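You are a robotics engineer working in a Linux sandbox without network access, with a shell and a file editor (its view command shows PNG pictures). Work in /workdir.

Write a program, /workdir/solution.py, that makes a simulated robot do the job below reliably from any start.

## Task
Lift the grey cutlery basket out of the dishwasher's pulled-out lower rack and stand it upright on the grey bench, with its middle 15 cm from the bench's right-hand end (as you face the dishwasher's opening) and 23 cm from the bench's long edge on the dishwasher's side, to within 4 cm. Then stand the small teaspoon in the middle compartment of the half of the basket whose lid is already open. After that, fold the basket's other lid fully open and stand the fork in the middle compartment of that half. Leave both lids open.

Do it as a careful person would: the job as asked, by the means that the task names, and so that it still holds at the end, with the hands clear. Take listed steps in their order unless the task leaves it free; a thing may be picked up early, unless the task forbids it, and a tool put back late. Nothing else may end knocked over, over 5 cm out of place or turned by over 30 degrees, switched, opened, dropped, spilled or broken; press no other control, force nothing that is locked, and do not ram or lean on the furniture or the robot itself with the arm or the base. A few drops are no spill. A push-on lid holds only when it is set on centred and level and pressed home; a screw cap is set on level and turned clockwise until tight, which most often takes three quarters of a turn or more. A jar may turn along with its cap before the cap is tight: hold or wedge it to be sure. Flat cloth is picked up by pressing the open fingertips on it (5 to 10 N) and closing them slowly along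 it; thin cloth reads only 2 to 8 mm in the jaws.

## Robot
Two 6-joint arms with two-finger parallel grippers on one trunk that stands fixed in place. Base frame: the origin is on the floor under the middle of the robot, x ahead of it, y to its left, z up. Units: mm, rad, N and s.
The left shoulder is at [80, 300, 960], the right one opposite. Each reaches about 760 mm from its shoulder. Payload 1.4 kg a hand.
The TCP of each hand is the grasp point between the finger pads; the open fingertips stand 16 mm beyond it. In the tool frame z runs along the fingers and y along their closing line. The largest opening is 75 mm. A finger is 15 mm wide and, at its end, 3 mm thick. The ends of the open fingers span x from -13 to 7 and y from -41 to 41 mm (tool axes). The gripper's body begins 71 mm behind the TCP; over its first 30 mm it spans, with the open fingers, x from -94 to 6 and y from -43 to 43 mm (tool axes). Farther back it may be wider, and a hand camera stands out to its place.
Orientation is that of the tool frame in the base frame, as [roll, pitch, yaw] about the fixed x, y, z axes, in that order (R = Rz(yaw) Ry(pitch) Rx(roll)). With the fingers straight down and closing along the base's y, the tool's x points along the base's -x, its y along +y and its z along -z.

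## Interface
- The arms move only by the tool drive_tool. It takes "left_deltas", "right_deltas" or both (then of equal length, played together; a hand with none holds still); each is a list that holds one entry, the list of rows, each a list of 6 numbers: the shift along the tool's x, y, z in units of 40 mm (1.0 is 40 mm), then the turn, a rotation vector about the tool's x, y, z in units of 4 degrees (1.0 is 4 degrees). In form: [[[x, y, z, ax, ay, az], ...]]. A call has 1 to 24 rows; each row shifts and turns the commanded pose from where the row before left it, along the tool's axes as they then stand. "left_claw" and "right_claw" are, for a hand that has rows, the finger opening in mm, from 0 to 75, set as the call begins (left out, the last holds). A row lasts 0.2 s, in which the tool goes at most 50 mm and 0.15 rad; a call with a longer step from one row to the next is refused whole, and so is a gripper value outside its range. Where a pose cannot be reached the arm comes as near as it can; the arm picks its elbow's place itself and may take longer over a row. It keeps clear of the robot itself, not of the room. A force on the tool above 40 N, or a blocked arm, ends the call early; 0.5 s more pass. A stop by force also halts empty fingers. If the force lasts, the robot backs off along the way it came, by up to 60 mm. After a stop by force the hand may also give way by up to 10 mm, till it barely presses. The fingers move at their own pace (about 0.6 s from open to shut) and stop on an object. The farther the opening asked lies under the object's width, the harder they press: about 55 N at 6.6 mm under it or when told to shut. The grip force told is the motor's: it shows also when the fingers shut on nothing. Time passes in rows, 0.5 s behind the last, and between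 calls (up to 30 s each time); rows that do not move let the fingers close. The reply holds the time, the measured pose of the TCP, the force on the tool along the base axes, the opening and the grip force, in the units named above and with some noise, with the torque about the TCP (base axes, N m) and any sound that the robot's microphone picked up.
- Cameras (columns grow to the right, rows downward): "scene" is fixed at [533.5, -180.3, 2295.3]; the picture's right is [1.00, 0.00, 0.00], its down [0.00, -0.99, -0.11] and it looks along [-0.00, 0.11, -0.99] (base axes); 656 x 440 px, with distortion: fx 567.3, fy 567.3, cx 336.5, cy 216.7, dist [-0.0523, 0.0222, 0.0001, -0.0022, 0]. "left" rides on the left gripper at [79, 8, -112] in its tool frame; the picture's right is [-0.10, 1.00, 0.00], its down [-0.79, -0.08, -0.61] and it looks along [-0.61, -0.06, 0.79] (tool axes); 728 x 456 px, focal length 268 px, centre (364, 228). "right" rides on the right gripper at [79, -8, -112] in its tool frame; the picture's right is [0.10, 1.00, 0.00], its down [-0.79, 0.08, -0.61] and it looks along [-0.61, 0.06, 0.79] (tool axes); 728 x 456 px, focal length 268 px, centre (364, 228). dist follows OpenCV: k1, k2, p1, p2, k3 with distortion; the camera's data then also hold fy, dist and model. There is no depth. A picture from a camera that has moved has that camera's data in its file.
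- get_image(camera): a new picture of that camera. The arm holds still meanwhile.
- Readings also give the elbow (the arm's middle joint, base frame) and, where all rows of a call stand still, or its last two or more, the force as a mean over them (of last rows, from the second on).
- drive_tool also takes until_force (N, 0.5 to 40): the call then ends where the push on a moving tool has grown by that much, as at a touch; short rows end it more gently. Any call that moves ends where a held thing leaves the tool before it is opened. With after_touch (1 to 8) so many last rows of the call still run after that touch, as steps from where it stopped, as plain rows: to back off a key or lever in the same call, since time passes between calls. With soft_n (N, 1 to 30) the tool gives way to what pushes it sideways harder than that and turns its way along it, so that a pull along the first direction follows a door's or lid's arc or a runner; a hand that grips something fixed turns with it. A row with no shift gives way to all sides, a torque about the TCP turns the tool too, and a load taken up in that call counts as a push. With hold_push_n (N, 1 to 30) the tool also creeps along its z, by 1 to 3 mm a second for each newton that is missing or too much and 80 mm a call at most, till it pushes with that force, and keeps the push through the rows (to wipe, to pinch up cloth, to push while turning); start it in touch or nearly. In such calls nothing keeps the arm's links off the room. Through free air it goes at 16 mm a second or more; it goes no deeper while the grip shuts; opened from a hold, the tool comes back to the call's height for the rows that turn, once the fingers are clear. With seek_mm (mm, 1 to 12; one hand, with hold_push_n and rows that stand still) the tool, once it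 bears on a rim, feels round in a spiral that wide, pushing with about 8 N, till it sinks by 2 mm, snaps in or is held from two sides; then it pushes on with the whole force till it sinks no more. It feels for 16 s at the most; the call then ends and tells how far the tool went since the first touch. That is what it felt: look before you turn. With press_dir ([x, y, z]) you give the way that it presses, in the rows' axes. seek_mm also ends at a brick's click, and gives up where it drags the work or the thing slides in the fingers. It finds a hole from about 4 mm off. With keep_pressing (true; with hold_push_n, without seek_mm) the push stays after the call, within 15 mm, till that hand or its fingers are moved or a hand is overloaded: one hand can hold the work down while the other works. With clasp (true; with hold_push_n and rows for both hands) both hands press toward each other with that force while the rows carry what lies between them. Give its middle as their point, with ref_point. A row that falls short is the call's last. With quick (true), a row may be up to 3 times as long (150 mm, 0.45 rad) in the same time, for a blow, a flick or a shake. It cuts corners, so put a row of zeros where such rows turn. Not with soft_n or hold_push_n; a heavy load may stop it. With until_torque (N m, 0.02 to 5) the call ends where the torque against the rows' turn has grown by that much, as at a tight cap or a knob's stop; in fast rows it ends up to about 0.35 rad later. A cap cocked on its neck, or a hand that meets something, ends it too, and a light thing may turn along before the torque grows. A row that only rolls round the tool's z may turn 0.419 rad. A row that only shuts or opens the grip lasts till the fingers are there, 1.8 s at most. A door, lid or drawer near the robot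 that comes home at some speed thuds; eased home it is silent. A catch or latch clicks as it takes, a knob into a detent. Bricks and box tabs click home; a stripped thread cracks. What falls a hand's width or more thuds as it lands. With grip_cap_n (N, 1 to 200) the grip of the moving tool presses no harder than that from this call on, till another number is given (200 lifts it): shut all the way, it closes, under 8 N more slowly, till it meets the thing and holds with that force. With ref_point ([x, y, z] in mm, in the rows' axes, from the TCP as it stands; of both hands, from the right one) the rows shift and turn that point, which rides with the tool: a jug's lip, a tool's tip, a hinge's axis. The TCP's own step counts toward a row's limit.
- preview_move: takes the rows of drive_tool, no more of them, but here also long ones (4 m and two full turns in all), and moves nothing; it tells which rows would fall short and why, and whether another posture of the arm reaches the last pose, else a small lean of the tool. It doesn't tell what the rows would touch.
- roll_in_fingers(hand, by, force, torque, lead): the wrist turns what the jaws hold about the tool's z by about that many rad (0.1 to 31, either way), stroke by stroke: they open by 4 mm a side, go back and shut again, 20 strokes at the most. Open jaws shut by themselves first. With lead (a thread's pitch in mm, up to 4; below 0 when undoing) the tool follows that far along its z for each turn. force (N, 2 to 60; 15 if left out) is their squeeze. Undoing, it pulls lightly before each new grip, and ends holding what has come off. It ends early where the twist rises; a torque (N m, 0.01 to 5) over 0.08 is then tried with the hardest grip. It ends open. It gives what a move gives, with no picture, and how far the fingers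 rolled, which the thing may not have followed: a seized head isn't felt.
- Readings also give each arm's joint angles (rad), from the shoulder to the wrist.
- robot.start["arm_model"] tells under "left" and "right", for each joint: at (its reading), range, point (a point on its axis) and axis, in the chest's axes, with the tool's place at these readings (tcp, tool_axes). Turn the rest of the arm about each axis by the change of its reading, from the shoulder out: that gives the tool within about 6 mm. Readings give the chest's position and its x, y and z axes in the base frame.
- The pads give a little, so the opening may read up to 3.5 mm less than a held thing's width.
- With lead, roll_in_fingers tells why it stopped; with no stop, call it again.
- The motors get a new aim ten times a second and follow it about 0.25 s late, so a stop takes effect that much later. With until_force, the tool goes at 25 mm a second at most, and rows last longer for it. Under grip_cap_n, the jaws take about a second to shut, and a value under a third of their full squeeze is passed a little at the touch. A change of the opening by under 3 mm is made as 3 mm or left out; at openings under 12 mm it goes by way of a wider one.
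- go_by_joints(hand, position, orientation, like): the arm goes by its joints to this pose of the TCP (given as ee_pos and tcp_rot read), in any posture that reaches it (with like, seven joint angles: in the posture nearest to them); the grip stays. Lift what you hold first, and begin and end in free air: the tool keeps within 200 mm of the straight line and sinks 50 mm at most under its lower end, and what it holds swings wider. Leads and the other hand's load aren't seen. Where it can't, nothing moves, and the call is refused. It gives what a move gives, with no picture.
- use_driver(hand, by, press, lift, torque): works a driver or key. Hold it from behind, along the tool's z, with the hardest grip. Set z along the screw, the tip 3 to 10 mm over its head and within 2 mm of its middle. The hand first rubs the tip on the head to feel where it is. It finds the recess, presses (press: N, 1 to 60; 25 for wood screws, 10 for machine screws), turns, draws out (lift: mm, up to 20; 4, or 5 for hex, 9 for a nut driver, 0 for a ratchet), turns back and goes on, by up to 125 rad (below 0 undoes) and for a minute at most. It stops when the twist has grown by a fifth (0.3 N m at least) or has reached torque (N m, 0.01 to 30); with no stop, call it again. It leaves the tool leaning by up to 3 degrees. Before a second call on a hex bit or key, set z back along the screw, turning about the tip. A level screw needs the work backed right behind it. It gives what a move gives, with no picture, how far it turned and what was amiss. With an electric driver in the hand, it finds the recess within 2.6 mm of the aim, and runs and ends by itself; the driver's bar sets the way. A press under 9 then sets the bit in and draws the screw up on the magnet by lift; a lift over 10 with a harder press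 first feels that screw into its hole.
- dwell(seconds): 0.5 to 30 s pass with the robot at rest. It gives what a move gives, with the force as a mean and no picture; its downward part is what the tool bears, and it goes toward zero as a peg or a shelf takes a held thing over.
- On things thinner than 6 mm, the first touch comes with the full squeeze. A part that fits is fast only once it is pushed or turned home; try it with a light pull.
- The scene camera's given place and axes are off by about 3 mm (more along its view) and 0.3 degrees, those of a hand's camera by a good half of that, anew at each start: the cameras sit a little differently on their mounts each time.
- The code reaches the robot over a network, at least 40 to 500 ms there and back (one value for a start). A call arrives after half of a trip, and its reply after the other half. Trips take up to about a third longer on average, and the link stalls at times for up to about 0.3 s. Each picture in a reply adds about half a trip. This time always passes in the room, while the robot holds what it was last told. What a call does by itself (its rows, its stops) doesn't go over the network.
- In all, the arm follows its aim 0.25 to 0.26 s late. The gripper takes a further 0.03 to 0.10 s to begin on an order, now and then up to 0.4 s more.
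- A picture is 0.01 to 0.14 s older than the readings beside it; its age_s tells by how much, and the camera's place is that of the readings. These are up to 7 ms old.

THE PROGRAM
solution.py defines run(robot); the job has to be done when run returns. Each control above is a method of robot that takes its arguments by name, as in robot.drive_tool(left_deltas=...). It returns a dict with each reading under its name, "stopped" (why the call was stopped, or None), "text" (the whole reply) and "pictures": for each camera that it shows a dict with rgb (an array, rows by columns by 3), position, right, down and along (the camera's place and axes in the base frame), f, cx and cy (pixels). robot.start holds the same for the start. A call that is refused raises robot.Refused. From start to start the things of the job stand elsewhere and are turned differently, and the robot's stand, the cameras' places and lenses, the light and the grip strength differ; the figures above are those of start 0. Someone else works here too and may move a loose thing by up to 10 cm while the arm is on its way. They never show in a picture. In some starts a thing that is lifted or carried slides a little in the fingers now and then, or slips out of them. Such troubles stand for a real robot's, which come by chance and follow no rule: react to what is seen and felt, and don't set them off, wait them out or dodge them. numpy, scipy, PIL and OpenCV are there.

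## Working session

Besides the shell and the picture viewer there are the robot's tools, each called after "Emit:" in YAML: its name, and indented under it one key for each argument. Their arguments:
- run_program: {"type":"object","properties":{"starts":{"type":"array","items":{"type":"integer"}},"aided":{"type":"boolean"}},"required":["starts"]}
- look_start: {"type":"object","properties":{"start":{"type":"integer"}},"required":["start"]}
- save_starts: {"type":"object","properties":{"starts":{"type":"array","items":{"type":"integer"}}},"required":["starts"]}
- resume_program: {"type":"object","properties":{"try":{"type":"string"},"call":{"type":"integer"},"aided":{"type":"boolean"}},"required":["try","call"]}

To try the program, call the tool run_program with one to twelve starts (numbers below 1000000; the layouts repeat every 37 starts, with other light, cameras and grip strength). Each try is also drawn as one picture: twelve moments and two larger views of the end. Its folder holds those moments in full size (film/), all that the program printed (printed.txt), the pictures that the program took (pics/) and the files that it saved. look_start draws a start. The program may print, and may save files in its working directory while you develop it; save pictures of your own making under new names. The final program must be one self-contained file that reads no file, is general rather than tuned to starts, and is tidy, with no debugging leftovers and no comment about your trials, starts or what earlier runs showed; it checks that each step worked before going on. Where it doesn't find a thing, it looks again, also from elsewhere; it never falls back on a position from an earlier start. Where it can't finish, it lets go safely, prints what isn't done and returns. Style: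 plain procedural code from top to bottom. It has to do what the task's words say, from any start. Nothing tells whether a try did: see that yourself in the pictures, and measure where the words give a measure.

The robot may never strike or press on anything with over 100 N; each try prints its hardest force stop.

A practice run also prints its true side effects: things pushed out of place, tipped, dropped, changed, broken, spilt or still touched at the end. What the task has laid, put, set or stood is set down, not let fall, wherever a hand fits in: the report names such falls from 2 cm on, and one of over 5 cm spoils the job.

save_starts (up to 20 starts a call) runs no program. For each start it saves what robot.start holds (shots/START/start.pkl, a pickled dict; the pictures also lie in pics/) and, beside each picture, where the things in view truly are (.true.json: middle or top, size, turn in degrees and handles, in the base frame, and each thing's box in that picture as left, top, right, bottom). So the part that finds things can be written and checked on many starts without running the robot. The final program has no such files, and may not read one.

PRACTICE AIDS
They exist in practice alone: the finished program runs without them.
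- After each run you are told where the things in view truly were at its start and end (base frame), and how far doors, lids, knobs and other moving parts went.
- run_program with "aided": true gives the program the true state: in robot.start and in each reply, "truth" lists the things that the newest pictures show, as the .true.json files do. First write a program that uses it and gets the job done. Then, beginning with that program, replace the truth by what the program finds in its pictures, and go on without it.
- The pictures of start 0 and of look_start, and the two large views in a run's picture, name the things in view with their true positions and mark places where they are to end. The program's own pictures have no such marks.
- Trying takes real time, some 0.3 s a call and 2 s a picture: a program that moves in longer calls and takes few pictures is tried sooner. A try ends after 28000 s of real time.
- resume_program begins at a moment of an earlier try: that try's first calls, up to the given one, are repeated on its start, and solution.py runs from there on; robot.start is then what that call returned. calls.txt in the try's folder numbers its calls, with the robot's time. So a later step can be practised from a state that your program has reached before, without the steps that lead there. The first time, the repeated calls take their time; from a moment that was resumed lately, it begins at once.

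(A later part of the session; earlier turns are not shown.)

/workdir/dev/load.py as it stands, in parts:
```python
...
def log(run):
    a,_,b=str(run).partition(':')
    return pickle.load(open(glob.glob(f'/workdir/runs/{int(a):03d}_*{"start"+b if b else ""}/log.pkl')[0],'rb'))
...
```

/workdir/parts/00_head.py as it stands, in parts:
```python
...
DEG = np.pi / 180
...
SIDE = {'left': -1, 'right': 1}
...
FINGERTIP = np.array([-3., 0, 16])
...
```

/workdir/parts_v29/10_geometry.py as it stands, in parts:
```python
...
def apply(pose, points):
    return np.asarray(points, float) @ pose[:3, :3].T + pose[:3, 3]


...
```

```bash
cd /workdir; cat dev/load.py | head -80; cat dev/v3.py; cat dev/v2.py
```

```text
"""Loads the parts into one namespace, for offline tests."""
import glob,pickle,json,sys,time
for f in sorted(glob.glob('/workdir/parts/[0-9]*.py')): exec(compile(open(f).read(),f,'exec'))
np.set_printoptions(precision=1,suppress=True,linewidth=170)
def shot(s):
    st=pickle.load(open(f'/workdir/shots/{s}/start.pkl','rb'));t={}
    for c in ('left','right','scene'): t.update({x['name']:x for x in json.load(open(f'/workdir/shots/{s}/pics/000_{c}.true.json'))['things']})
    return st,t
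def grid(ims,cols):
    H=max(i.shape[0] for i in ims);W=max(i.shape[1] for i in ims)
    M=np.zeros((H*((len(ims)+cols-1)//cols),W*cols,3),np.uint8)
    for k,i in enumerate(ims): M[k//cols*H:k//cols*H+i.shape[0],k%cols*W:k%cols*W+i.shape[1]]=i
    return M
def bgr(rgb,sc=1,gamma=1):
    im=np.uint8(255*(np.clip(np.nan_to_num(rgb),0,255)/255)**gamma)[:,:,::-1]
    return np.ascontiguousarray(cv2.resize(im,None,fx=sc,fy=sc,interpolation=cv2.INTER_CUBIC if sc>1 else cv2.INTER_AREA))
def draw(img,c,P,col=(0,0,255),sc=1):
    P=np.asarray(P,float);Q=np.concatenate([np.linspace(a,b,12) for a,b in zip(P,P[1:])]) if len(P)>1 else P
    ok=apply(inv(c['pose']),Q)[:,2]>5
    uv=(project(c,Q[ok])+.5)*sc-.5
    if len(uv)>1: cv2.polylines(img,[np.int32(np.clip(uv,-1e4,1e4)*16)],False,col,1,cv2.LINE_AA,4)
    elif len(uv): cv2.circle(img,tuple(np.int32(uv[0]*16).tolist()),32,col,-1,cv2.LINE_AA,4)
def ticks(im,x0,y0,res,step=20):
    im=np.ascontiguousarray(im)
    for x in range(int(np.ceil(x0/step)*step),int(x0+im.shape[1]*res),step):
        cv2.putText(im,str(x),(int((x-x0)/res),10),0,.35,(0,255,255))
        for y in range(int(np.ceil(y0/step)*step),int(y0+im.shape[0]*res),step):
            cv2.drawMarker(im,(int((x-x0)/res),int((y-y0)/res)),(0,0,255),cv2.MARKER_CROSS,5);cv2.putText(im,str(y),(0,int((y-y0)/res)),0,.35,(0,255,255))
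    return im
def wrapd(a): return (a+180)%360-180
def log(run):
    a,_,b=str(run).partition(':')
    return pickle.load(open(glob.glob(f'/workdir/runs/{int(a):03d}_*{"start"+b if b else ""}/log.pkl')[0],'rb'))
def shots_of(run):
    st,L=log(run);out=[]
    for e in L:
        if e['call']=='get_image':
            n=e['args']['camera'];c=camera_of(e['reply'],n);c.update(name=n,e=e)
            if n!='scene': NOW.update(e['now']);c['q']=read_joints(n);c['read']=read_pose(n)
            out.append(c)
    return out
def truth(r): return {t['name']:t for t in r.get('truth',[])}
def dots(im,c,P,col=(0,0,255),sc=1):
    for uv in project(c,P): cv2.circle(im,tuple(np.int32(np.clip(((uv+.5)*sc-.5)*16,-3e4,3e4)).tolist()),12,col,-1,cv2.LINE_AA,4)
def draw_basket(im,c,B,sc=1,col=(0,0,255)):
    y=np.linspace(-112.2,112.2,15);z=BAR_MIDDLE+5.7-BAR_BOW*(y/POST)**2
    for x in(-10.2,10.2): draw(im,c,apply(B,np.vstack([[x,-112.2,131],np.c_[0*y+x,y,z],[x,112.2,131]])),col,sc)
    draw(im,c,apply(B,[[81,-112,127],[81,112,127],[-81,112,127],[-81,-112,127],[81,-112,127]]),(0,255,0),sc)
class Replay:
    """Feeds logged pictures to look()."""
    def __init__(s): s.e=None
    def get_image(s,camera): return s.e['reply']
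def replay_looks(run):
    st,L=log(run);R=Replay();NOW.update(st);WORLD.update(robot=R,lying={},standing={})
    c=camera_of(st,'scene');WORLD['washer'],WORLD['basket']=find_dishwasher(c);WORLD['bench']=find_bench(c,WORLD['washer']);WORLD['lids']={1:0,-1:LID_OPEN}
    for h in SIDE: ARM[h]=dict(offset=np.zeros(6),claw=75,load=NO_LOAD,sightings=[],mount=inv(read_pose(h))@camera_of(st,h)['pose'])
    for e in L:
        if e['call']=='get_image' and e['args']['camera']!='scene':
            R.e=e;NOW.update(e['now']);h=e['args']['camera'];c=look(h);c.update(name=h,e=e);yield c
def logged_cam(L,k):
    """The picture of call k as look() gave it (pose with the offsets of the following call)."""
    e=L[k];h=e['args']['camera'];c=camera_of(e['reply'],h);nx=L[min(k+1,len(L)-1)];c.update(e=e,world=nx['world'],arm=nx['arm'])
    if h=='scene': c['pose']=nx['world'].get('scene camera',c['pose']);return c
    m=nx['arm'][h]['mount'];read=c['pose']@inv(m);hide_hand(c,read,e['now'][h+'_opening']);c['q']=joints_for(h,read)
    c['tool']=tool_at(h,c['q']+nx['arm'][h]['offset']);c['pose']=c['tool']@m;return c
def all_cams(run):
    st,L=log(run);return [logged_cam(L,k) for k,e in enumerate(L) if e['call']=='get_image']
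def limits(hand,P,boxes,claw,load=NO_LOAD,n=4):
    q=joints_to_reach(hand,P)[None];c,r=arm_balls(hand,q+ARM[hand]['offset'],claw,load);nh=len(hand_balls(claw));out=[]
    G=np.array([box_distance((boxes[0][k:k+1],boxes[1][k:k+1]),c)[0]-r for k in range(len(boxes[0]))])
    for k in np.argsort(G.min(1))[:n]:
        b=G[k].argmin();nm='hand%s'%hand_balls(claw)[b].round() if b<nh else 'load' if b<nh+len(load) else 'limb%d'%(b-nh-len(load))
        out.append('%.0f %s~box%s'%(G[k,b],nm,(2*boxes[1][k]).round()))
    return ' | '.join(out)+' joints %.0f'%(joint_room(q)[0]/DEG)
def state(L,k):
    e=L[k];WORLD.clear();WORLD.update(e['world']);ARM.update(e['arm']);NOW.update(e['now'])
from load import *
for run in sys.argv[1:]:
    st,L=log(run);print('==',run);last={}
    for k,e in enumerate(L):
        t=truth(e['reply'])
        for n in ('cutlery basket','teaspoon','fork'):
            b=t.get(n)
            if b and e['call']=='get_image' and (n not in last or norm(np.array(b['centre'])-last[n])>2.5):
                last[n]=np.array(b['centre']);W=L[min(k+1,len(L)-1)]['world']
                M=W.get('basket') if n[0]=='c' else W['lying'].get(n)
                print(e['n'],e['args']['camera'],'/'.join(e['where'][-4:-1]),n,b['centre'],b.get('yaw'),b.get('tilt'),'model',(M[:3,3],round(heading(M[:,0])/DEG,1)) if M is not None else None)
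from load import *
st,L=log(sys.argv[1]);a=int(sys.argv[2]);b=int(sys.argv[3]) if len(sys.argv)>3 else None
for e in L[a:b]:
    r=e['reply']
    if e['call']=='drive_tool':
        h='left' if 'left_deltas' in e['args'] else 'right'
        NOW.update(r);ARM.update(e['arm']);T,A=tool_now(h),tool_aimed(h)
        print(e['n'],h[0],'/'.join(e['where'][-4:-1]),len(e['args'][h+'_deltas'][0]),'t',r['t'],T[:3,3],'err',T[:3,3]-A[:3,3],spin_vector(T[:3,:3]@A[:3,:3].T)/DEG,'bias',ARM[h]['bias']/DEG,r[h+'_opening'],r[h+'_force'],r['stopped'] or '',r.get('sound',''))
    else: print(e['n'],e['call'],e['args'])
```

View /workdir/runs/040_start1078/film.png

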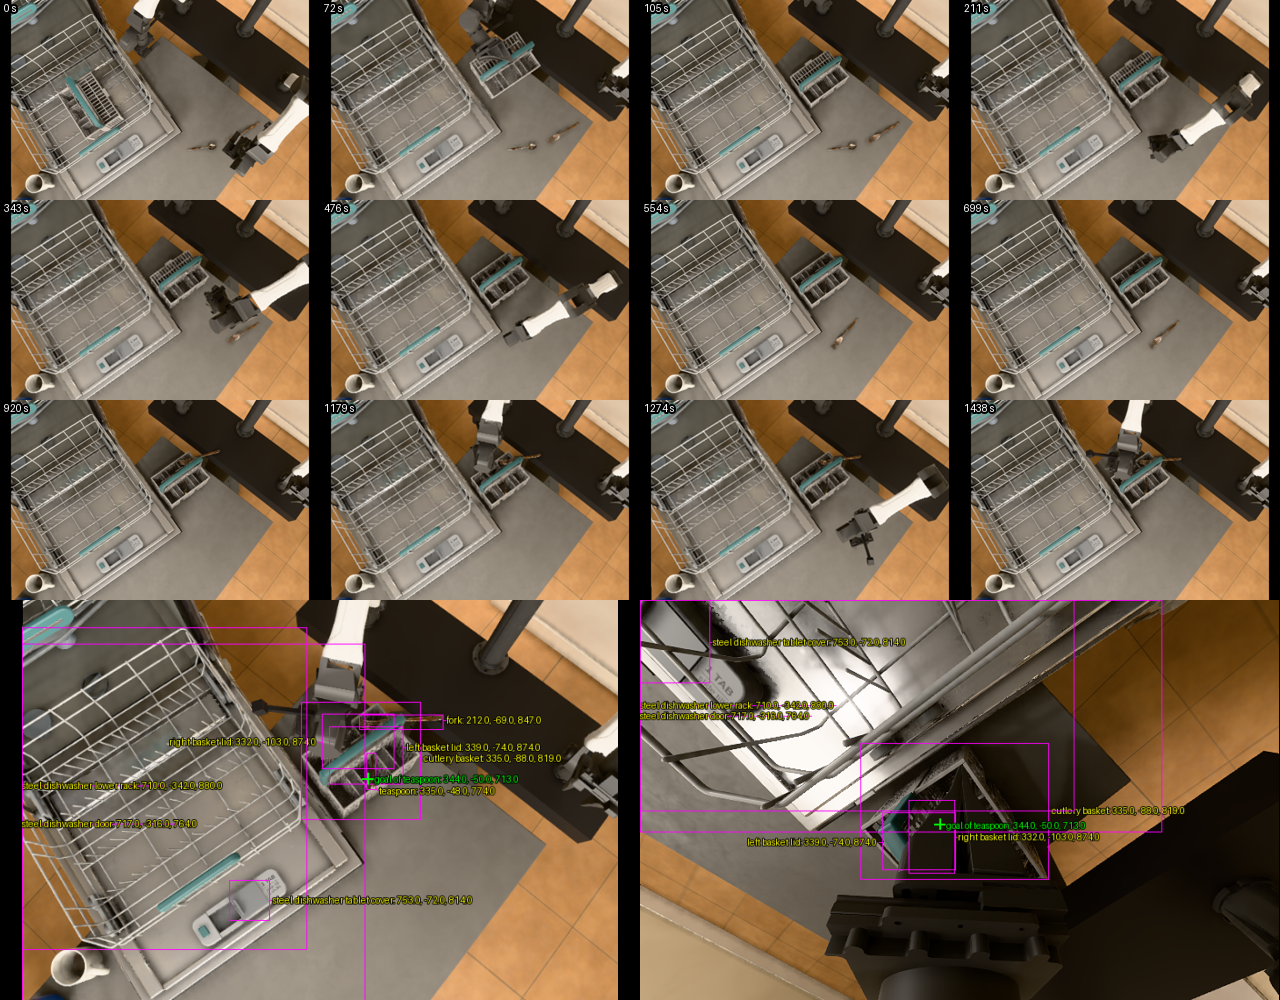

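```bash
cd /workdir; cat > dev/t120.py <<'E'
from load import *
import os
rows=[]
for d in sorted(glob.glob('/workdir/runs/0*_start*/log.pkl')):
    run=int(d.split('/')[-2][:3])
    if run<int(sys.argv[1]): continue
    st,L=pickle.load(open(d,'rb'));tag=d.split('/')[-2]
    for h in SIDE:
        ep=None
        for k,e in enumerate(L):
            A=e['arm'].get(h,{});holds=A.get('holds');r=e['reply']
            if holds and ep is None: ep=dict(name=holds,k=k,t0=e['now']['t'],op=[e['now'][h+'_opening']],grip=A['grip'],slip=None,gf=e['now'][h+'_gripper_force'])
            if ep and holds:
                if h+'_opening' in r: ep['op'].append(r[h+'_opening'])
                if ep['slip'] is None and ('left the tool' in str(r.get('stopped')) or r.get(h+'_opening',9)<0.4): ep['slip']=(r['t']-ep['t0'],'/'.join(e['where'][-4:-1]))
                ep['t1']=r.get('t',ep['t0']);ep['g1']=A['grip']
            if ep and (not holds or k==len(L)-1):
                g=ep['grip'];g1=ep['g1']
                print(tag,h[0],ep['name'][:5],'call',ep['k'],'dur %.0f'%(ep['t1']-ep['t0']),'open %.1f..%.1f'%(ep['op'][0],min([o for o in ep['op'] if o>0.4] or [0])),'gf %.0f'%ep['gf'],'slope %.0f'%(np.arccos(g[0,2])/DEG),'at %.0f->%.0f'%(apply(g,FINGERTIP)[0],apply(g1,FINGERTIP)[0]),'SLIP %.0fs %s'%ep['slip'] if ep['slip'] else '')
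                ep=None
E
export OMP_NUM_THREADS=1 OPENBLAS_NUM_THREADS=1; python3 dev/t120.py 26 > /tmp/holds.txt; wc -l /tmp/holds.txt; grep -c SLIP /tmp/holds.txt; grep SLIP /tmp/holds.txt; for n in baske teasp fork; do for h in l r; do echo $n $h $(grep -c " $h $n" /tmp/holds.txt) $(grep " $h $n" /tmp/holds.txt | grep -c SLIP); done; done
```

```text
338 /tmp/holds.txt
39
026_start37 l teasp call 44 dur 11 open 7.5..1.0 gf 55 slope 64 at -48->-48 SLIP 10s travel
026_start37 l teasp call 229 dur 4 open 8.1..8.1 gf 39 slope 64 at -48->-48 SLIP 3s pick_up/glide
026_start37 l teasp call 251 dur 3 open 7.7..7.7 gf 27 slope 64 at -48->-48 SLIP 2s pick_up/glide
026_start42 l teasp call 184 dur 6 open 7.7..7.4 gf 38 slope 64 at -48->-48 SLIP 4s pick_up/glide/settle
026_start49 l teasp call 164 dur 4 open 8.2..8.2 gf 34 slope 64 at -48->-48 SLIP 3s pick_up/glide
026_start49 l teasp call 189 dur 4 open 8.1..8.1 gf 11 slope 56 at -48->-48 SLIP 3s pick_up/glide
026_start49 l teasp call 214 dur 37 open 8.1..8.1 gf 16 slope 64 at -48->-50 SLIP 36s lay_down/glide
026_start51 l teasp call 152 dur 4 open 8.2..8.2 gf 38 slope 64 at -48->-48 SLIP 2s pick_up/glide
026_start51 l teasp call 217 dur 40 open 7.5..7.5 gf 58 slope 64 at -48->-48 SLIP 39s lay_down/travel
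026_start64 l teasp call 78 dur 3 open 8.3..8.3 gf 9 slope 56 at -48->-48 SLIP 2s pick_up/glide
026_start64 l teasp call 235 dur 3 open 8.0..8.0 gf 39 slope 56 at -48->-48 SLIP 2s pick_up/glide
026_start64 l teasp call 259 dur 7 open 7.7..7.7 gf 57 slope 56 at -48->-49 SLIP 6s travel
028_start37 l teasp call 263 dur 4 open 2.0..2.0 gf 55 slope 66 at -37->-37 SLIP 2s pick_up/glide
028_start49 l teasp call 69 dur 3 open 7.2..7.2 gf 51 slope 56 at -37->-37 SLIP 2s pick_up/glide
028_start49 l teasp call 234 dur 3 open 7.2..7.2 gf 51 slope 56 at -37->-37 SLIP 2s pick_up/glide
028_start64 l teasp call 93 dur 4 open 6.7..6.7 gf 56 slope 56 at -28->-28 SLIP 2s pick_up/glide
028_start64 l teasp call 118 dur 4 open 6.7..6.7 gf 57 slope 64 at -48->-48 SLIP 2s pick_up/glide
028_start64 l teasp call 341 dur 3 open 7.0..7.0 gf 57 slope 56 at -48->-48 SLIP 2s pick_up/glide
028_start64 l teasp call 418 dur 31 open 7.0..7.0 gf 56 slope 56 at -28->-31 SLIP 30s 
028_start91 l teasp call 72 dur 36 open 6.8..0.8 gf 53 slope 56 at -28->-31 SLIP 35s sink_to_touch/glide
028_start91 l teasp call 142 dur 3 open 7.2..7.2 gf 53 slope 56 at -48->-48 SLIP 2s pick_up/glide
029_start38 l teasp call 117 dur 6 open 7.6..7.6 gf 58 slope 64 at -48->-52 SLIP 5s measure_basket/look_from/travel
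029_start40 l fork call 141 dur 6 open 9.2..9.2 gf 58 slope 90 at -56->-56 SLIP 4s stand_piece/lay_down/travel
029_start43 l teasp call 68 dur 4 open 7.8..7.8 gf 59 slope 90 at -48->-48 SLIP 2s stand_piece/pick_up/glide
029_start43 r fork call 270 dur 5 open 9.5..9.5 gf 59 slope 64 at -56->-56 SLIP 3s pick_up/glide/settle
029_start43 r fork call 306 dur 4 open 9.2..9.2 gf 60 slope 64 at -56->-56 SLIP 2s stand_piece/pick_up/glide
029_start97 r teasp call 229 dur 117 open 7.9..7.7 gf 56 slope 56 at -48->-51 SLIP 117s recover/come_free/set_claw
040_start1078 l teasp call 66 dur 4 open 6.0..6.0 gf 58 slope 116 at -25->-25 SLIP 2s stand_piece/pick_up/glide
040_start1078 l teasp call 97 dur 11 open 5.7..5.7 gf 58 slope 116 at -25->-30 SLIP 9s stand_piece/lay_down/glide
040_start1078 r fork call 252 dur 12 open 9.6..9.6 gf 58 slope 56 at -56->-63 SLIP 10s measure_basket/look_from/travel
040_start1078 r fork call 322 dur 6 open 10.5..1.8 gf 58 slope 48 at -72->-72 SLIP 4s pick_up/glide/settle
040_start1078 r fork call 359 dur 24 open 10.2..9.9 gf 58 slope 56 at -72->-67 SLIP 22s put_in_basket/poise_piece/travel
040_start134 r teasp call 35 dur 5 open 6.6..6.6 gf 56 slope 132 at -48->-48 SLIP 3s pick_up/glide/settle
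040_start46 l teasp call 169 dur 7 open 7.6..7.6 gf 58 slope 64 at -48->-57 SLIP 6s measure_basket/look_from/travel
040_start46 r fork call 339 dur 4 open 10.0..10.0 gf 58 slope 56 at -72->-72 SLIP 2s stand_piece/pick_up/glide
040_start46 r fork call 369 dur 3 open 9.9..9.9 gf 58 slope 48 at -56->-56 SLIP 2s stand_piece/pick_up/glide
040_start46 r fork call 413 dur 7 open 10.3..10.2 gf 58 slope 64 at -72->-75 SLIP 5s measure_basket/look_from/travel
040_start96 r teasp call 281 dur 19 open 7.4..0.6 gf 59 slope 132 at -48->-48 SLIP 18s recover/come_free/retrace
040_start97 r teasp call 152 dur 19 open 7.7..7.7 gf 56 slope 56 at -48->-53 SLIP 18s put_in_basket/poise_piece/travel
baske l 0 0
baske r 76 0
teasp l 192 26
teasp r 24 4
fork l 23 1
fork r 23 8
```

```bash
cd /workdir; grep -E "^0(29|40)" /tmp/holds.txt | grep -v baske | cut -c1-150
```

```text
029_start38 l teasp call 79 dur 15 open 6.9..6.9 gf 57 slope 116 at -48->-47 
029_start38 l teasp call 153 dur 33 open 7.6..7.6 gf 58 slope 74 at -48->-51 
029_start38 l fork call 221 dur 14 open 7.6..7.6 gf 58 slope 116 at -25->-24 
029_start38 r fork call 268 dur 36 open 9.6..9.6 gf 58 slope 56 at -56->-61 
029_start39 l teasp call 65 dur 23 open 8.1..8.1 gf 53 slope 56 at -48->-48 
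029_start39 l teasp call 110 dur 42 open 7.8..7.8 gf 53 slope 64 at -48->-53 
029_start39 l fork call 182 dur 21 open 9.0..9.0 gf 53 slope 116 at -56->-56 
029_start39 l fork call 287 dur 20 open 8.3..8.3 gf 53 slope 82 at -25->-25 
029_start39 r fork call 235 dur 42 open 10.3..10.1 gf 53 slope 56 at -72->-75 
029_start39 r fork call 344 dur 37 open 9.9..9.7 gf 53 slope 64 at -56->-60 
029_start40 l teasp call 74 dur 41 open 7.8..7.8 gf 58 slope 64 at -48->-50 
029_start40 l fork call 141 dur 6 open 9.2..9.2 gf 58 slope 90 at -56->-56 SLIP 4s stand_piece/lay_down/travel
029_start40 l fork call 165 dur 19 open 9.2..9.2 gf 57 slope 90 at -56->-57 
029_start40 r fork call 203 dur 39 open 9.2..9.2 gf 58 slope 64 at -56->-52 
029_start41 l teasp call 70 dur 33 open 7.5..7.3 gf 58 slope 64 at -48->-53 
029_start41 l fork call 143 dur 16 open 14.7..14.7 gf 58 slope 124 at -25->-20 
029_start41 l fork call 188 dur 15 open 9.3..9.3 gf 58 slope 116 at -56->-56 
029_start41 r fork call 230 dur 35 open 10.3..10.3 gf 58 slope 56 at -72->-81 
029_start43 l teasp call 68 dur 4 open 7.8..7.8 gf 59 slope 90 at -48->-48 SLIP 2s stand_piece/pick_up/glide
029_start43 l teasp call 94 dur 19 open 7.8..7.8 gf 59 slope 90 at -48->-49 
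029_start43 l teasp call 132 dur 36 open 7.8..7.6 gf 59 slope 56 at -48->-51 
029_start43 l fork call 227 dur 16 open 9.0..9.0 gf 59 slope 124 at -56->-62 
029_start43 l fork call 334 dur 14 open 9.0..9.0 gf 59 slope 106 at -56->-61 
029_start43 r fork call 270 dur 5 open 9.5..9.5 gf 59 slope 64 at -56->-56 SLIP 3s pick_up/glide/settle
029_start43 r fork call 306 dur 4 open 9.2..9.2 gf 60 slope 64 at -56->-56 SLIP 2s stand_piece/pick_up/glide
029_start43 r fork call 375 dur 32 open 9.5..9.5 gf 59 slope 64 at -56->-51 
029_start44 l teasp call 71 dur 31 open 7.4..7.4 gf 53 slope 74 at -48->-43 
029_start44 l fork call 135 dur 24 open 9.7..9.7 gf 53 slope 82 at -56->-56 
029_start44 r fork call 178 dur 39 open 9.5..9.5 gf 53 slope 64 at -56->-58 
029_start47 l teasp call 74 dur 22 open 7.3..7.3 gf 60 slope 106 at -48->-48 
029_start47 l teasp call 112 dur 37 open 7.9..7.9 gf 60 slope 64 at -48->-51 
029_start47 l fork call 177 dur 19 open 9.5..9.5 gf 60 slope 98 at -56->-56 
029_start47 r fork call 223 dur 44 open 9.7..9.6 gf 60 slope 56 at -56->-58 
029_start48 l teasp call 115 dur 19 open 6.5..6.1 gf 61 slope 82 at -25->-25 
029_start48 l teasp call 149 dur 38 open 6.8..6.5 gf 60 slope 64 at -48->-50 
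029_start48 l fork call 212 dur 17 open 7.8..7.8 gf 60 slope 98 at -25->-27 
029_start48 r fork call 257 dur 39 open 9.9..9.9 gf 60 slope 56 at -56->-59 
029_start50 l teasp call 111 dur 21 open 8.5..7.1 gf 56 slope 124 at -48->-48 
029_start50 l teasp call 148 dur 35 open 6.9..6.9 gf 56 slope 56 at -48->-50 
029_start50 l fork call 222 dur 17 open 9.2..9.2 gf 56 slope 90 at -56->-59 
029_start50 r fork call 263 dur 46 open 9.4..9.2 gf 55 slope 64 at -56->-51 
029_start59 r teasp call 181 dur 21 open 8.0..8.0 gf 58 slope 132 at -48->-58 
029_start59 r teasp call 222 dur 48 open 7.2..7.2 gf 59 slope 56 at -48->-46 
029_start59 r teasp call 271 dur 42 open 6.8..0.8 gf 59 slope 56 at -48->-45 
029_start59 r teasp call 324 dur 14 open 6.8..6.8 gf 58 slope 82 at -25->-25 
029_start59 r teasp call 358 dur 48 open 7.2..0.8 gf 59 slope 56 at -48->-52 
029_start59 r teasp call 442 dur 16 open 6.5..6.5 gf 59 slope 90 at -25->-27 
029_start59 r teasp call 478 dur 47 open 7.2..7.2 gf 59 slope 56 at -48->-45 
029_start59 r teasp call 538 dur 0 open 7.2..7.2 gf 59 slope 56 at -48->-45 
029_start97 r teasp call 119 dur 18 open 7.0..7.0 gf 56 slope 116 at -48->-50 
029_start97 r teasp call 157 dur 78 open 7.9..7.0 gf 56 slope 56 at -48->-52 
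029_start97 r teasp call 229 dur 117 open 7.9..7.7 gf 56 slope 56 at -48->-51 SLIP 117s recover/come_free/set_claw
040_start1045 l teasp call 74 dur 33 open 7.8..7.8 gf 58 slope 64 at -48->-57 
040_start1045 l fork call 194 dur 16 open 10.2..10.2 gf 58 slope 98 at -56->-56 
040_start1045 r fork call 232 dur 38 open 9.6..9.6 gf 58 slope 56 at -56->-56 
040_start1078 l teasp call 66 dur 4 open 6.0..6.0 gf 58 slope 116 at -25->-25 SLIP 2s stand_piece/pick_up/glide
040_start1078 l teasp call 97 dur 11 open 5.7..5.7 gf 58 slope 116 at -25->-30 SLIP 9s stand_piece/lay_down/glide
040_start1078 l teasp call 141 dur 38 open 7.5..7.5 gf 58 slope 74 at -48->-52 
040_start1078 l fork call 211 dur 20 open 9.6..9.3 gf 58 slope 106 at -56->-56 
040_start1078 r fork call 322 dur 6 open 10.5..1.8 gf 58 slope 48 at -72->-72 SLIP 4s pick_up/glide/settle
040_start1156 l teasp call 111 dur 27 open 8.2..7.8 gf 58 slope 64 at -48->-57 
040_start1156 l fork call 223 dur 17 open 9.5..9.5 gf 58 slope 98 at -56->-56 
040_start1156 r fork call 265 dur 32 open 9.9..9.9 gf 58 slope 56 at -56->-61 
040_start1168 l teasp call 78 dur 37 open 7.6..7.6 gf 52 slope 74 at -48->-49 
040_start1168 l fork call 136 dur 13 open 8.7..8.7 gf 52 slope 132 at -56->-56 
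040_start1168 r fork call 170 dur 46 open 9.2..9.2 gf 52 slope 64 at -56->-52 
040_start1186 l teasp call 92 dur 26 open 7.6..7.4 gf 53 slope 56 at -48->-48 
040_start1186 l teasp call 131 dur 51 open 7.3..7.2 gf 53 slope 56 at -48->-56 
040_start1186 l fork call 219 dur 29 open 9.4..9.4 gf 52 slope 116 at -56->-56 
040_start1186 r fork call 269 dur 52 open 10.4..10.3 gf 52 slope 64 at -72->-76 
040_start133 l fork call 31 dur 18 open 9.4..9.4 gf 59 slope 116 at -56->-56 
040_start133 r teasp call 199 dur 19 open 6.2..6.2 gf 59 slope 124 at -25->-34 
040_start133 r teasp call 241 dur 39 open 7.3..7.3 gf 59 slope 56 at -48->-48 
040_start134 r teasp call 35 dur 5 open 6.6..6.6 gf 56 slope 132 at -48->-48 SLIP 3s pick_up/glide/settle
040_start46 l teasp call 87 dur 18 open 7.5..1.8 gf 58 slope 56 at -48->-48 
040_start46 l teasp call 128 dur 18 open 7.6..1.3 gf 58 slope 64 at -48->-48 
040_start46 l teasp call 198 dur 20 open 6.6..6.6 gf 58 slope 132 at -48->-48 
040_start46 l teasp call 231 dur 30 open 7.8..7.8 gf 58 slope 74 at -48->-44 
040_start46 l fork call 293 dur 19 open 9.4..9.4 gf 58 slope 98 at -56->-56 
040_start46 r fork call 339 dur 4 open 10.0..10.0 gf 58 slope 56 at -72->-72 SLIP 2s stand_piece/pick_up/glide
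040_start46 r fork call 369 dur 3 open 9.9..9.9 gf 58 slope 48 at -56->-56 SLIP 2s stand_piece/pick_up/glide
040_start46 r fork call 444 dur 38 open 9.4..9.4 gf 58 slope 56 at -56->-56 
040_start60 r teasp call 36 dur 14 open 7.0..7.0 gf 56 slope 132 at -48->-43 
040_start60 r teasp call 309 dur 19 open 7.2..7.2 gf 56 slope 132 at -48->-49 
040_start60 r teasp call 348 dur 36 open 9.0..9.0 gf 56 slope 56 at -48->-48 
040_start96 l fork call 36 dur 21 open 9.0..9.0 gf 59 slope 116 at -56->-56 
040_start96 r teasp call 231 dur 36 open 5.8..1.3 gf 59 slope 124 at -25->-25 
040_start96 r teasp call 281 dur 19 open 7.4..0.6 gf 59 slope 132 at -48->-48 SLIP 18s recover/come_free/retrace
040_start97 l fork call 480 dur 19 open 9.2..9.2 gf 56 slope 98 at -56->-60 
040_start97 l fork call 518 dur 49 open 9.5..9.5 gf 56 slope 56 at -56->-59 
040_start97 r teasp call 112 dur 19 open 7.0..7.0 gf 56 slope 116 at -48->-48 
040_start97 r teasp call 276 dur 19 open 8.8..8.6 gf 56 slope 56 at -48->-48 
040_start97 r teasp call 347 dur 26 open 1.6..1.6 gf 56 slope 116 at -25->-25 
040_start97 r teasp call 400 dur 37 open 1.6..1.6 gf 57 slope 56 at -48->-48 
```

```bash
cd /workdir; export OMP_NUM_THREADS=1 OPENBLAS_NUM_THREADS=1; python3 dev/v2.py 40:1078 238 262 | cut -c1-250;  python3 dev/v2.py 40:1078 310 326 | cut -c1-250; python3 dev/v2.py 40:1078 348 370 | cut -c1-250
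```

```text
239 r pick_up/glide/settle 1 t 519.2 [369.9 168.8 752.2] err [-1.  -1.5 -4.3] [-0.4  0.   0.1] bias [ 0.3  1.  -1.3  0.9  0.1  0.2] 50.1 [3.0, 10.4, -3.6]  
240 r pick_up/glide/settle 1 t 520.3 [369.6 167.4 751.8] err [-1.3 -2.9 -4.7] [-0.6  0.4 -0.2] bias [ 0.2  0.7 -1.7  1.2 -0.   0.2] 50.1 [-0.9, -3.1, -1.2]  
241 r pick_up/glide/settle 1 t 521.3 [370.5 169.3 752.4] err [-0.4 -1.  -4.1] [-0.3  0.  -0.1] bias [ 0.2  0.3 -1.7  0.9  0.1  0.1] 50.1 [-0.6, -1.7, -2.7]  
242 r pick_up/glide/settle 1 t 522.5 [370.3 171.  757.3] err [-0.5  0.7  0.8] [-0.  -0.1  0.5] bias [ 0.2 -0.2 -1.6  0.9  0.  -0.1] 50.1 [3.7, 14.1, -3.4]  
243 get_image {'camera': 'right'}
244 r stand_piece/pick_up/glide 1 t 524.2 [368.6 171.3 756.2] err [2.3 2.5 8.6] [ 0.9 -0.3 -0.1] bias [ 0.2 -0.2 -1.6  0.9  0.  -0.1] 50.1 [-2.8, -9.7, 1.5]  
245 r pick_up/glide/settle 1 t 525.2 [365.9 170.6 751.8] err [-0.4  1.7  4.2] [ 0.5 -0.2  0. ] bias [ 0.3  0.7 -1.7  1.   0.  -0. ] 50.1 [-3.4, -12.8, 3.7]  
246 r pick_up/glide/settle 1 t 526.3 [367.1 168.7 748.6] err [ 0.8 -0.1  1. ] [-0.3  0.   0.2] bias [ 0.2  1.2 -1.9  1.1 -0.  -0.1] 50.1 [-2.3, -10.7, 2.8]  
247 r pick_up/sink_to_touch/glide 1 t 527.3 [367.3 169.9 745.2] err [0.9 1.1 1.6] [ 0.  -0.1  0.3] bias [ 0.2  1.2 -1.9  1.1 -0.  -0.1] 50.1 [-2.1, -6.4, 2.5]  
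248 r pick_up/sink_to_touch/glide 1 t 528.4 [367.  168.1 738.5] err [ 0.7 -0.8 -1.1] [-0.4  0.   0.2] bias [ 0.2  1.2 -1.9  1.1 -0.  -0.1] 50.1 [-1.5, -4.5, 0.6]  
249 r pick_up/sink_to_touch/glide 1 t 529.5 [366.9 168.4 734.6] err [ 0.6 -0.5 -1. ] [-0.5  0.   0.2] bias [ 0.2  1.2 -1.9  1.1 -0.  -0.1] 50.1 [-2.4, -7.4, 2.4]  
250 r pick_up/sink_to_touch/glide 1 t 530.6 [367.3 169.5 734.1] err [1.  0.7 2.5] [-0.3 -0.1  0.2] bias [ 0.2  1.2 -1.9  1.1 -0.  -0.1] 49.8 [-3.7, -8.3, 3.3]  
251 r pick_up/sink_to_touch/glide 1 t 531.6 [367.7 170.3 733.6] err [1.3 1.4 6. ] [-0.4 -0.4  0.1] bias [ 0.2  1.2 -1.9  1.1 -0.  -0.1] 49.8 [-4.0, -13.1, 4.8]  
252 r pick_up/take_hold/set_claw 3 t 533.4 [369.2 172.6 733.8] err [2.9 3.8 6.2] [ 0.2 -0.6  0.2] bias [ 0.2  1.2 -1.9  1.1 -0.  -0.1] 9.6 [-0.8, -1.7, 3.2]  
253 r stand_piece/pick_up/glide 7 t 535.7 [366.4 167.7 798.5] err [ 0.1 -1.2 -9.1] [-1.   0.2  0.4] bias [ 0.2  1.2 -1.9  1.1 -0.  -0.1] 9.6 [-0.5, -0.8, -1.7]  
254 r pick_up/glide/settle 1 t 536.7 [365.2 163.8 802.3] err [-1.2 -5.1 -5.3] [-0.7  0.8 -0.2] bias [ 0.3  0.2 -1.7  1.3 -0.1  0.4] 9.6 [-1.9, -6.1, -1.6]  
255 r pick_up/glide/settle 1 t 537.8 [365.9 170.7 810.6] err [-0.4  1.9  3. ] [ 0.6 -0.1 -0. ] bias [ 0.4  0.5 -3.1  1.6  0.4  0.3] 9.6 [-1.6, -4.6, -0.4]  
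256 r pick_up/glide/settle 1 t 539.0 [364.7 168.8 809.4] err [-1.6 -0.1  1.9] [-0.4  0.3  0.3] bias [ 0.3  0.8 -2.9  1.6  0.5  0.2] 9.6 [-3.9, -14.5, 2.7]  
257 r pick_up/glide/settle 1 t 540.0 [367.5 168.5 806.5] err [ 1.1 -0.3 -1.1] [ 0.4 -0.1 -0.2] bias [ 0.2  0.9 -2.7  0.9  0.6  0.3] 9.6 [-1.8, -6.9, -0.3]  
258 get_image {'camera': 'right'}
259 r measure_basket/look_from/travel 24 t 543.5 [444.6 164.4 937. ] err [125.9 324.1 -61.7] [-40.8 -51.9  77.2] bias [ 0.2  0.9 -2.7  0.9  0.6  0.3] 0.0 [-5.5, -9.6, -1.2] stopped in row 9 (right hand): the held thing left the tool; the commanded po
260 r recover/come_free/set_claw 3 t 545.0 [444.4 164.6 936.9] err [-0.2  0.2 -0.1] [-0.   0.   0.1] bias [0. 0. 0. 0. 0. 0.] 0.0 [-2.6, -4.1, 0.0]  
261 r recover/come_free/retrace 2 t 546.2 [433.9 156.8 874.9] err [-1.7 -1.1 -5. ] [-0.6  0.3 -0. ] bias [0. 0. 0. 0. 0. 0.] 0.0 [3.6, 6.9, 1.6]  
262 r look_from_above/park/travel 24 t 551.8 [ 288.4 -280.1 1095.2] err [89.4 20.5 20.4] [-17.7   3.   28.4] bias [0. 0. 0. 0. 0. 0.] 0.0 [2.5, 2.6, 4.9]  
311 r pick_up/glide/settle 1 t 671.1 [373.7 179.4 744. ] err [1.1 0.9 0.9] [-0.1 -0.1 -0.1] bias [-0.1  0.3 -1.1  0.2  0.  -0. ] 50.1 [-1.0, -2.8, 0.4]  
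312 r pick_up/glide/settle 1 t 672.1 [372.6 177.1 738.4] err [-0.  -1.4 -4.6] [-0.3  0.1 -0. ] bias [-0.  -0.2  0.  -0.5 -0.   0. ] 50.1 [0.8, 2.8, -0.4]  
313 r pick_up/glide/settle 1 t 673.1 [372.7 177.9 741. ] err [ 0.1 -0.6 -2. ] [-0.3  0.1 -0. ] bias [ 0.  -0.6 -0.2 -0.2 -0.   0. ] 50.1 [2.0, 6.4, -2.8]  
314 r pick_up/glide/settle 1 t 674.2 [371.4 175.9 737.9] err [-1.2 -2.6 -5.1] [-0.5  0.2  0. ] bias [ 0.  -1.   0.3 -0.5 -0.1  0. ] 50.1 [2.3, 6.0, -1.6]  
315 r pick_up/sink_to_touch/glide 1 t 675.2 [371.1 176.7 737.1] err [-1.5 -1.8 -2. ] [-0.5  0.5  0.4] bias [ 0.  -1.   0.3 -0.5 -0.1  0. ] 50.1 [-0.2, 1.1, -1.1]  
316 r pick_up/sink_to_touch/glide 1 t 676.2 [372.6 177.5 736. ] err [ 0. -1.  1.] [-0.1  0.1  0.3] bias [ 0.  -1.   0.3 -0.5 -0.1  0. ] 50.1 [0.7, 3.3, 0.6]  
317 r pick_up/sink_to_touch/glide 1 t 677.3 [373.2 179.1 736.1] err [0.6 0.6 5. ] [0.3 0.  0.3] bias [ 0.  -1.   0.3 -0.5 -0.1  0. ] 50.1 [-1.5, -1.9, 2.5]  
318 r pick_up/sink_to_touch/glide 1 t 678.3 [373.1 178.6 732.9] err [0.5 0.1 5.8] [ 0.3 -0.1  0.2] bias [ 0.  -1.   0.3 -0.5 -0.1  0. ] 50.1 [-2.1, -2.9, 2.5]  
319 r pick_up/sink_to_touch/glide 1 t 679.5 [372.5 180.  732.3] err [-0.1  1.5  9.2] [ 0.3 -0.2  0.4] bias [ 0.  -1.   0.3 -0.5 -0.1  0. ] 49.8 [2.6, 9.1, 0.1]  
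320 r pick_up/sink_to_touch/glide 1 t 680.5 [372.8 179.5 731.6] err [ 0.2  1.  12.5] [ 0.2 -0.2  0.3] bias [ 0.  -1.   0.3 -0.5 -0.1  0. ] 49.8 [-2.4, -4.1, 3.6]  
321 r pick_up/sink_to_touch/glide 1 t 681.5 [372.6 179.7 731.5] err [ 0.   1.2 16.4] [ 0.2 -0.2  0.3] bias [ 0.  -1.   0.3 -0.5 -0.1  0. ] 49.8 [-4.1, -6.6, 5.8]  
322 r pick_up/take_hold/set_claw 3 t 683.2 [375.1 183.  731.6] err [ 2.5  4.4 16.5] [ 1.1 -1.1  0.2] bias [ 0.  -1.   0.3 -0.5 -0.1  0. ] 10.5 [-2.2, -4.7, 4.6]  
323 r stand_piece/pick_up/glide 7 t 685.5 [370.2 173.2 785.7] err [-2.4 -5.4 -9.4] [-1.2  0.8  0.4] bias [ 0.  -1.   0.3 -0.5 -0.1  0. ] 10.5 [-0.5, -1.9, -2.1]  
324 r pick_up/glide/settle 1 t 686.5 [371.9 181.5 801.5] err [-0.7  3.   6.4] [ 1.  -0.3 -0.5] bias [ 0.1 -1.1 -1.3  0.1  0.3  0.5] 1.8 [3.9, 8.4, -1.3]  
325 r pick_up/glide/settle 1 t 687.6 [372.  180.7 800.6] err [-0.6  2.2  5.6] [ 0.9 -0.2 -0.5] bias [-0.  -0.6 -1.  -0.2  0.2 -0.2] 0.0 [-0.9, -0.5, -0.5] stopped in row 1 (right hand): the held thing left the tool; the commanded pose is now the meas
326 r recover/come_free/set_claw 3 t 689.0 [372.1 180.7 800.7] err [ 0.1 -0.   0.1] [0. 0. 0.] bias [0. 0. 0. 0. 0. 0.] 0.0 [-0.3, -0.3, 0.3]  
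349 r pick_up/glide/settle 1 t 749.3 [372.6 183.9 754.1] err [2.  0.1 0.9] [ 0.4 -0.1 -0.3] bias [-0.   0.5 -2.2  1.2 -0.1  0.2] 49.8 [3.3, 11.0, -2.6]  
350 r pick_up/sink_to_touch/glide 1 t 750.4 [372.4 185.3 753.3] err [1.8 1.5 4.1] [ 0.7 -0.3 -0.3] bias [-0.   0.5 -2.2  1.2 -0.1  0.2] 49.8 [-3.4, -7.3, 1.6]  
351 r pick_up/sink_to_touch/glide 1 t 751.4 [373.1 186.8 753.6] err [2.5 3.1 8.4] [ 1.2 -0.4 -0.3] bias [-0.   0.5 -2.2  1.2 -0.1  0.2] 49.8 [-3.2, -9.1, 2.1]  
352 r pick_up/sink_to_touch/glide 1 t 752.4 [372.7 186.3 748.5] err [2.1 2.5 7.3] [ 0.9 -0.3 -0.2] bias [-0.   0.5 -2.2  1.2 -0.1  0.2] 49.8 [-1.8, -7.4, 2.2]  
353 r pick_up/sink_to_touch/glide 1 t 753.4 [372.4 185.8 744. ] err [1.8 2.  6.8] [ 0.8 -0.2 -0.2] bias [-0.   0.5 -2.2  1.2 -0.1  0.2] 49.8 [-3.3, -6.8, 2.1]  
354 r pick_up/sink_to_touch/glide 1 t 754.5 [373.3 187.8 740.9] err [2.7 4.  7.7] [ 1.2 -0.4 -0.3] bias [-0.   0.5 -2.2  1.2 -0.1  0.2] 49.8 [0.1, -0.4, 0.4]  
355 r pick_up/sink_to_touch/glide 1 t 755.5 [373.4 189.6 740.8] err [ 2.8  5.8 11.6] [ 1.6 -0.6 -0.3] bias [-0.   0.5 -2.2  1.2 -0.1  0.2] 49.8 [1.0, 4.1, 0.4]  
356 r pick_up/sink_to_touch/glide 1 t 756.5 [373.3 186.7 734. ] err [2.7 3.  8.8] [ 1.  -0.4 -0.3] bias [-0.   0.5 -2.2  1.2 -0.1  0.2] 49.8 [-3.1, -10.1, 3.7]  
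357 r pick_up/sink_to_touch/glide 1 t 757.6 [373.  187.7 734.1] err [ 2.3  3.9 12.9] [ 1.  -0.4 -0.2] bias [-0.   0.5 -2.2  1.2 -0.1  0.2] 49.8 [0.7, 2.3, 2.6]  
358 r pick_up/sink_to_touch/glide 1 t 758.6 [372.7 187.5 733.2] err [ 2.1  3.7 16. ] [ 0.9 -0.5 -0.2] bias [-0.   0.5 -2.2  1.2 -0.1  0.2] 49.8 [-2.6, -7.6, 4.4]  
359 r pick_up/take_hold/set_claw 3 t 760.5 [374.5 190.6 733.3] err [ 3.8  6.8 16.1] [ 1.6 -0.8 -0.7] bias [-0.   0.5 -2.2  1.2 -0.1  0.2] 10.2 [-0.9, -2.1, 3.5]  
360 r stand_piece/pick_up/glide 7 t 762.7 [371.2 183.5 793.8] err [ 0.5 -0.3 -3.4] [-0.2  0.7 -0.4] bias [-0.   0.5 -2.2  1.2 -0.1  0.2] 10.2 [-0.4, -1.3, -1.9]  
361 r pick_up/glide/settle 1 t 763.8 [369.7 184.3 796.2] err [-1.   0.5 -1. ] [-0.3  0.3  0.3] bias [ 0.1 -1.2  0.9 -0.7  0.4 -0.2] 10.2 [5.6, 13.9, -3.9]  
362 get_image {'camera': 'right'}
363 r measure_basket/look_from/travel 24 t 770.3 [ 462.1  -78.3 1186.3] err [187.5 143.3 177.4] [-50.1 -44.9  36.2] bias [ 0.1 -1.2  0.9 -0.7  0.4 -0.2] 10.2 [-0.3, 1.0, -0.7]  
364 r measure_basket/look_from/travel 22 t 775.5 [ 274.6 -221.5 1006.6] err [ 0.   0.1 -2.2] [-0.9 -0.3 -0.1] bias [ 0.1 -1.2  0.9 -0.7  0.4 -0.2] 10.2 [-0.9, 0.9, -0.5]  
365 get_image {'camera': 'right'}
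366 r put_in_basket/poise_piece/travel 8 t 778.5 [ 325.9 -177.2 1041.3] err [-1.9 -2.  -1.7] [-0.9 -1.2  0. ] bias [ 0.1 -1.2  0.9 -0.7  0.4 -0.2] 9.9 [-2.8, 2.6, -0.5]  
367 r poise_piece/travel/settle 1 t 779.7 [ 326.7 -175.8 1042. ] err [-1.1 -0.5 -1.1] [-0.2  0.3 -0. ] bias [ 0.1 -0.1 -0.2  0.2 -0.4 -0. ] 9.9 [-5.7, 3.2, -2.8]  
368 get_image {'camera': 'right'}
369 r put_in_basket/poise_piece/travel 18 t 782.6 [ 269.4 -136.3 1122.4] err [-33.   41.4  88.6] [ 0.5 -4.  42.3] bias [ 0.1 -0.1 -0.2  0.2 -0.4 -0. ] 0.0 [-0.2, 0.1, 0.2] stopped in row 4 (right hand): the held thing left the tool; the commanded pos
370 r recover/come_free/set_claw 3 t 784.0 [ 269.4 -136.3 1122.4] err [0. 0. 0.] [0. 0. 0.] bias [0. 0. 0. 0. 0. 0.] 0.0 [0.5, -0.2, -0.8]  
```

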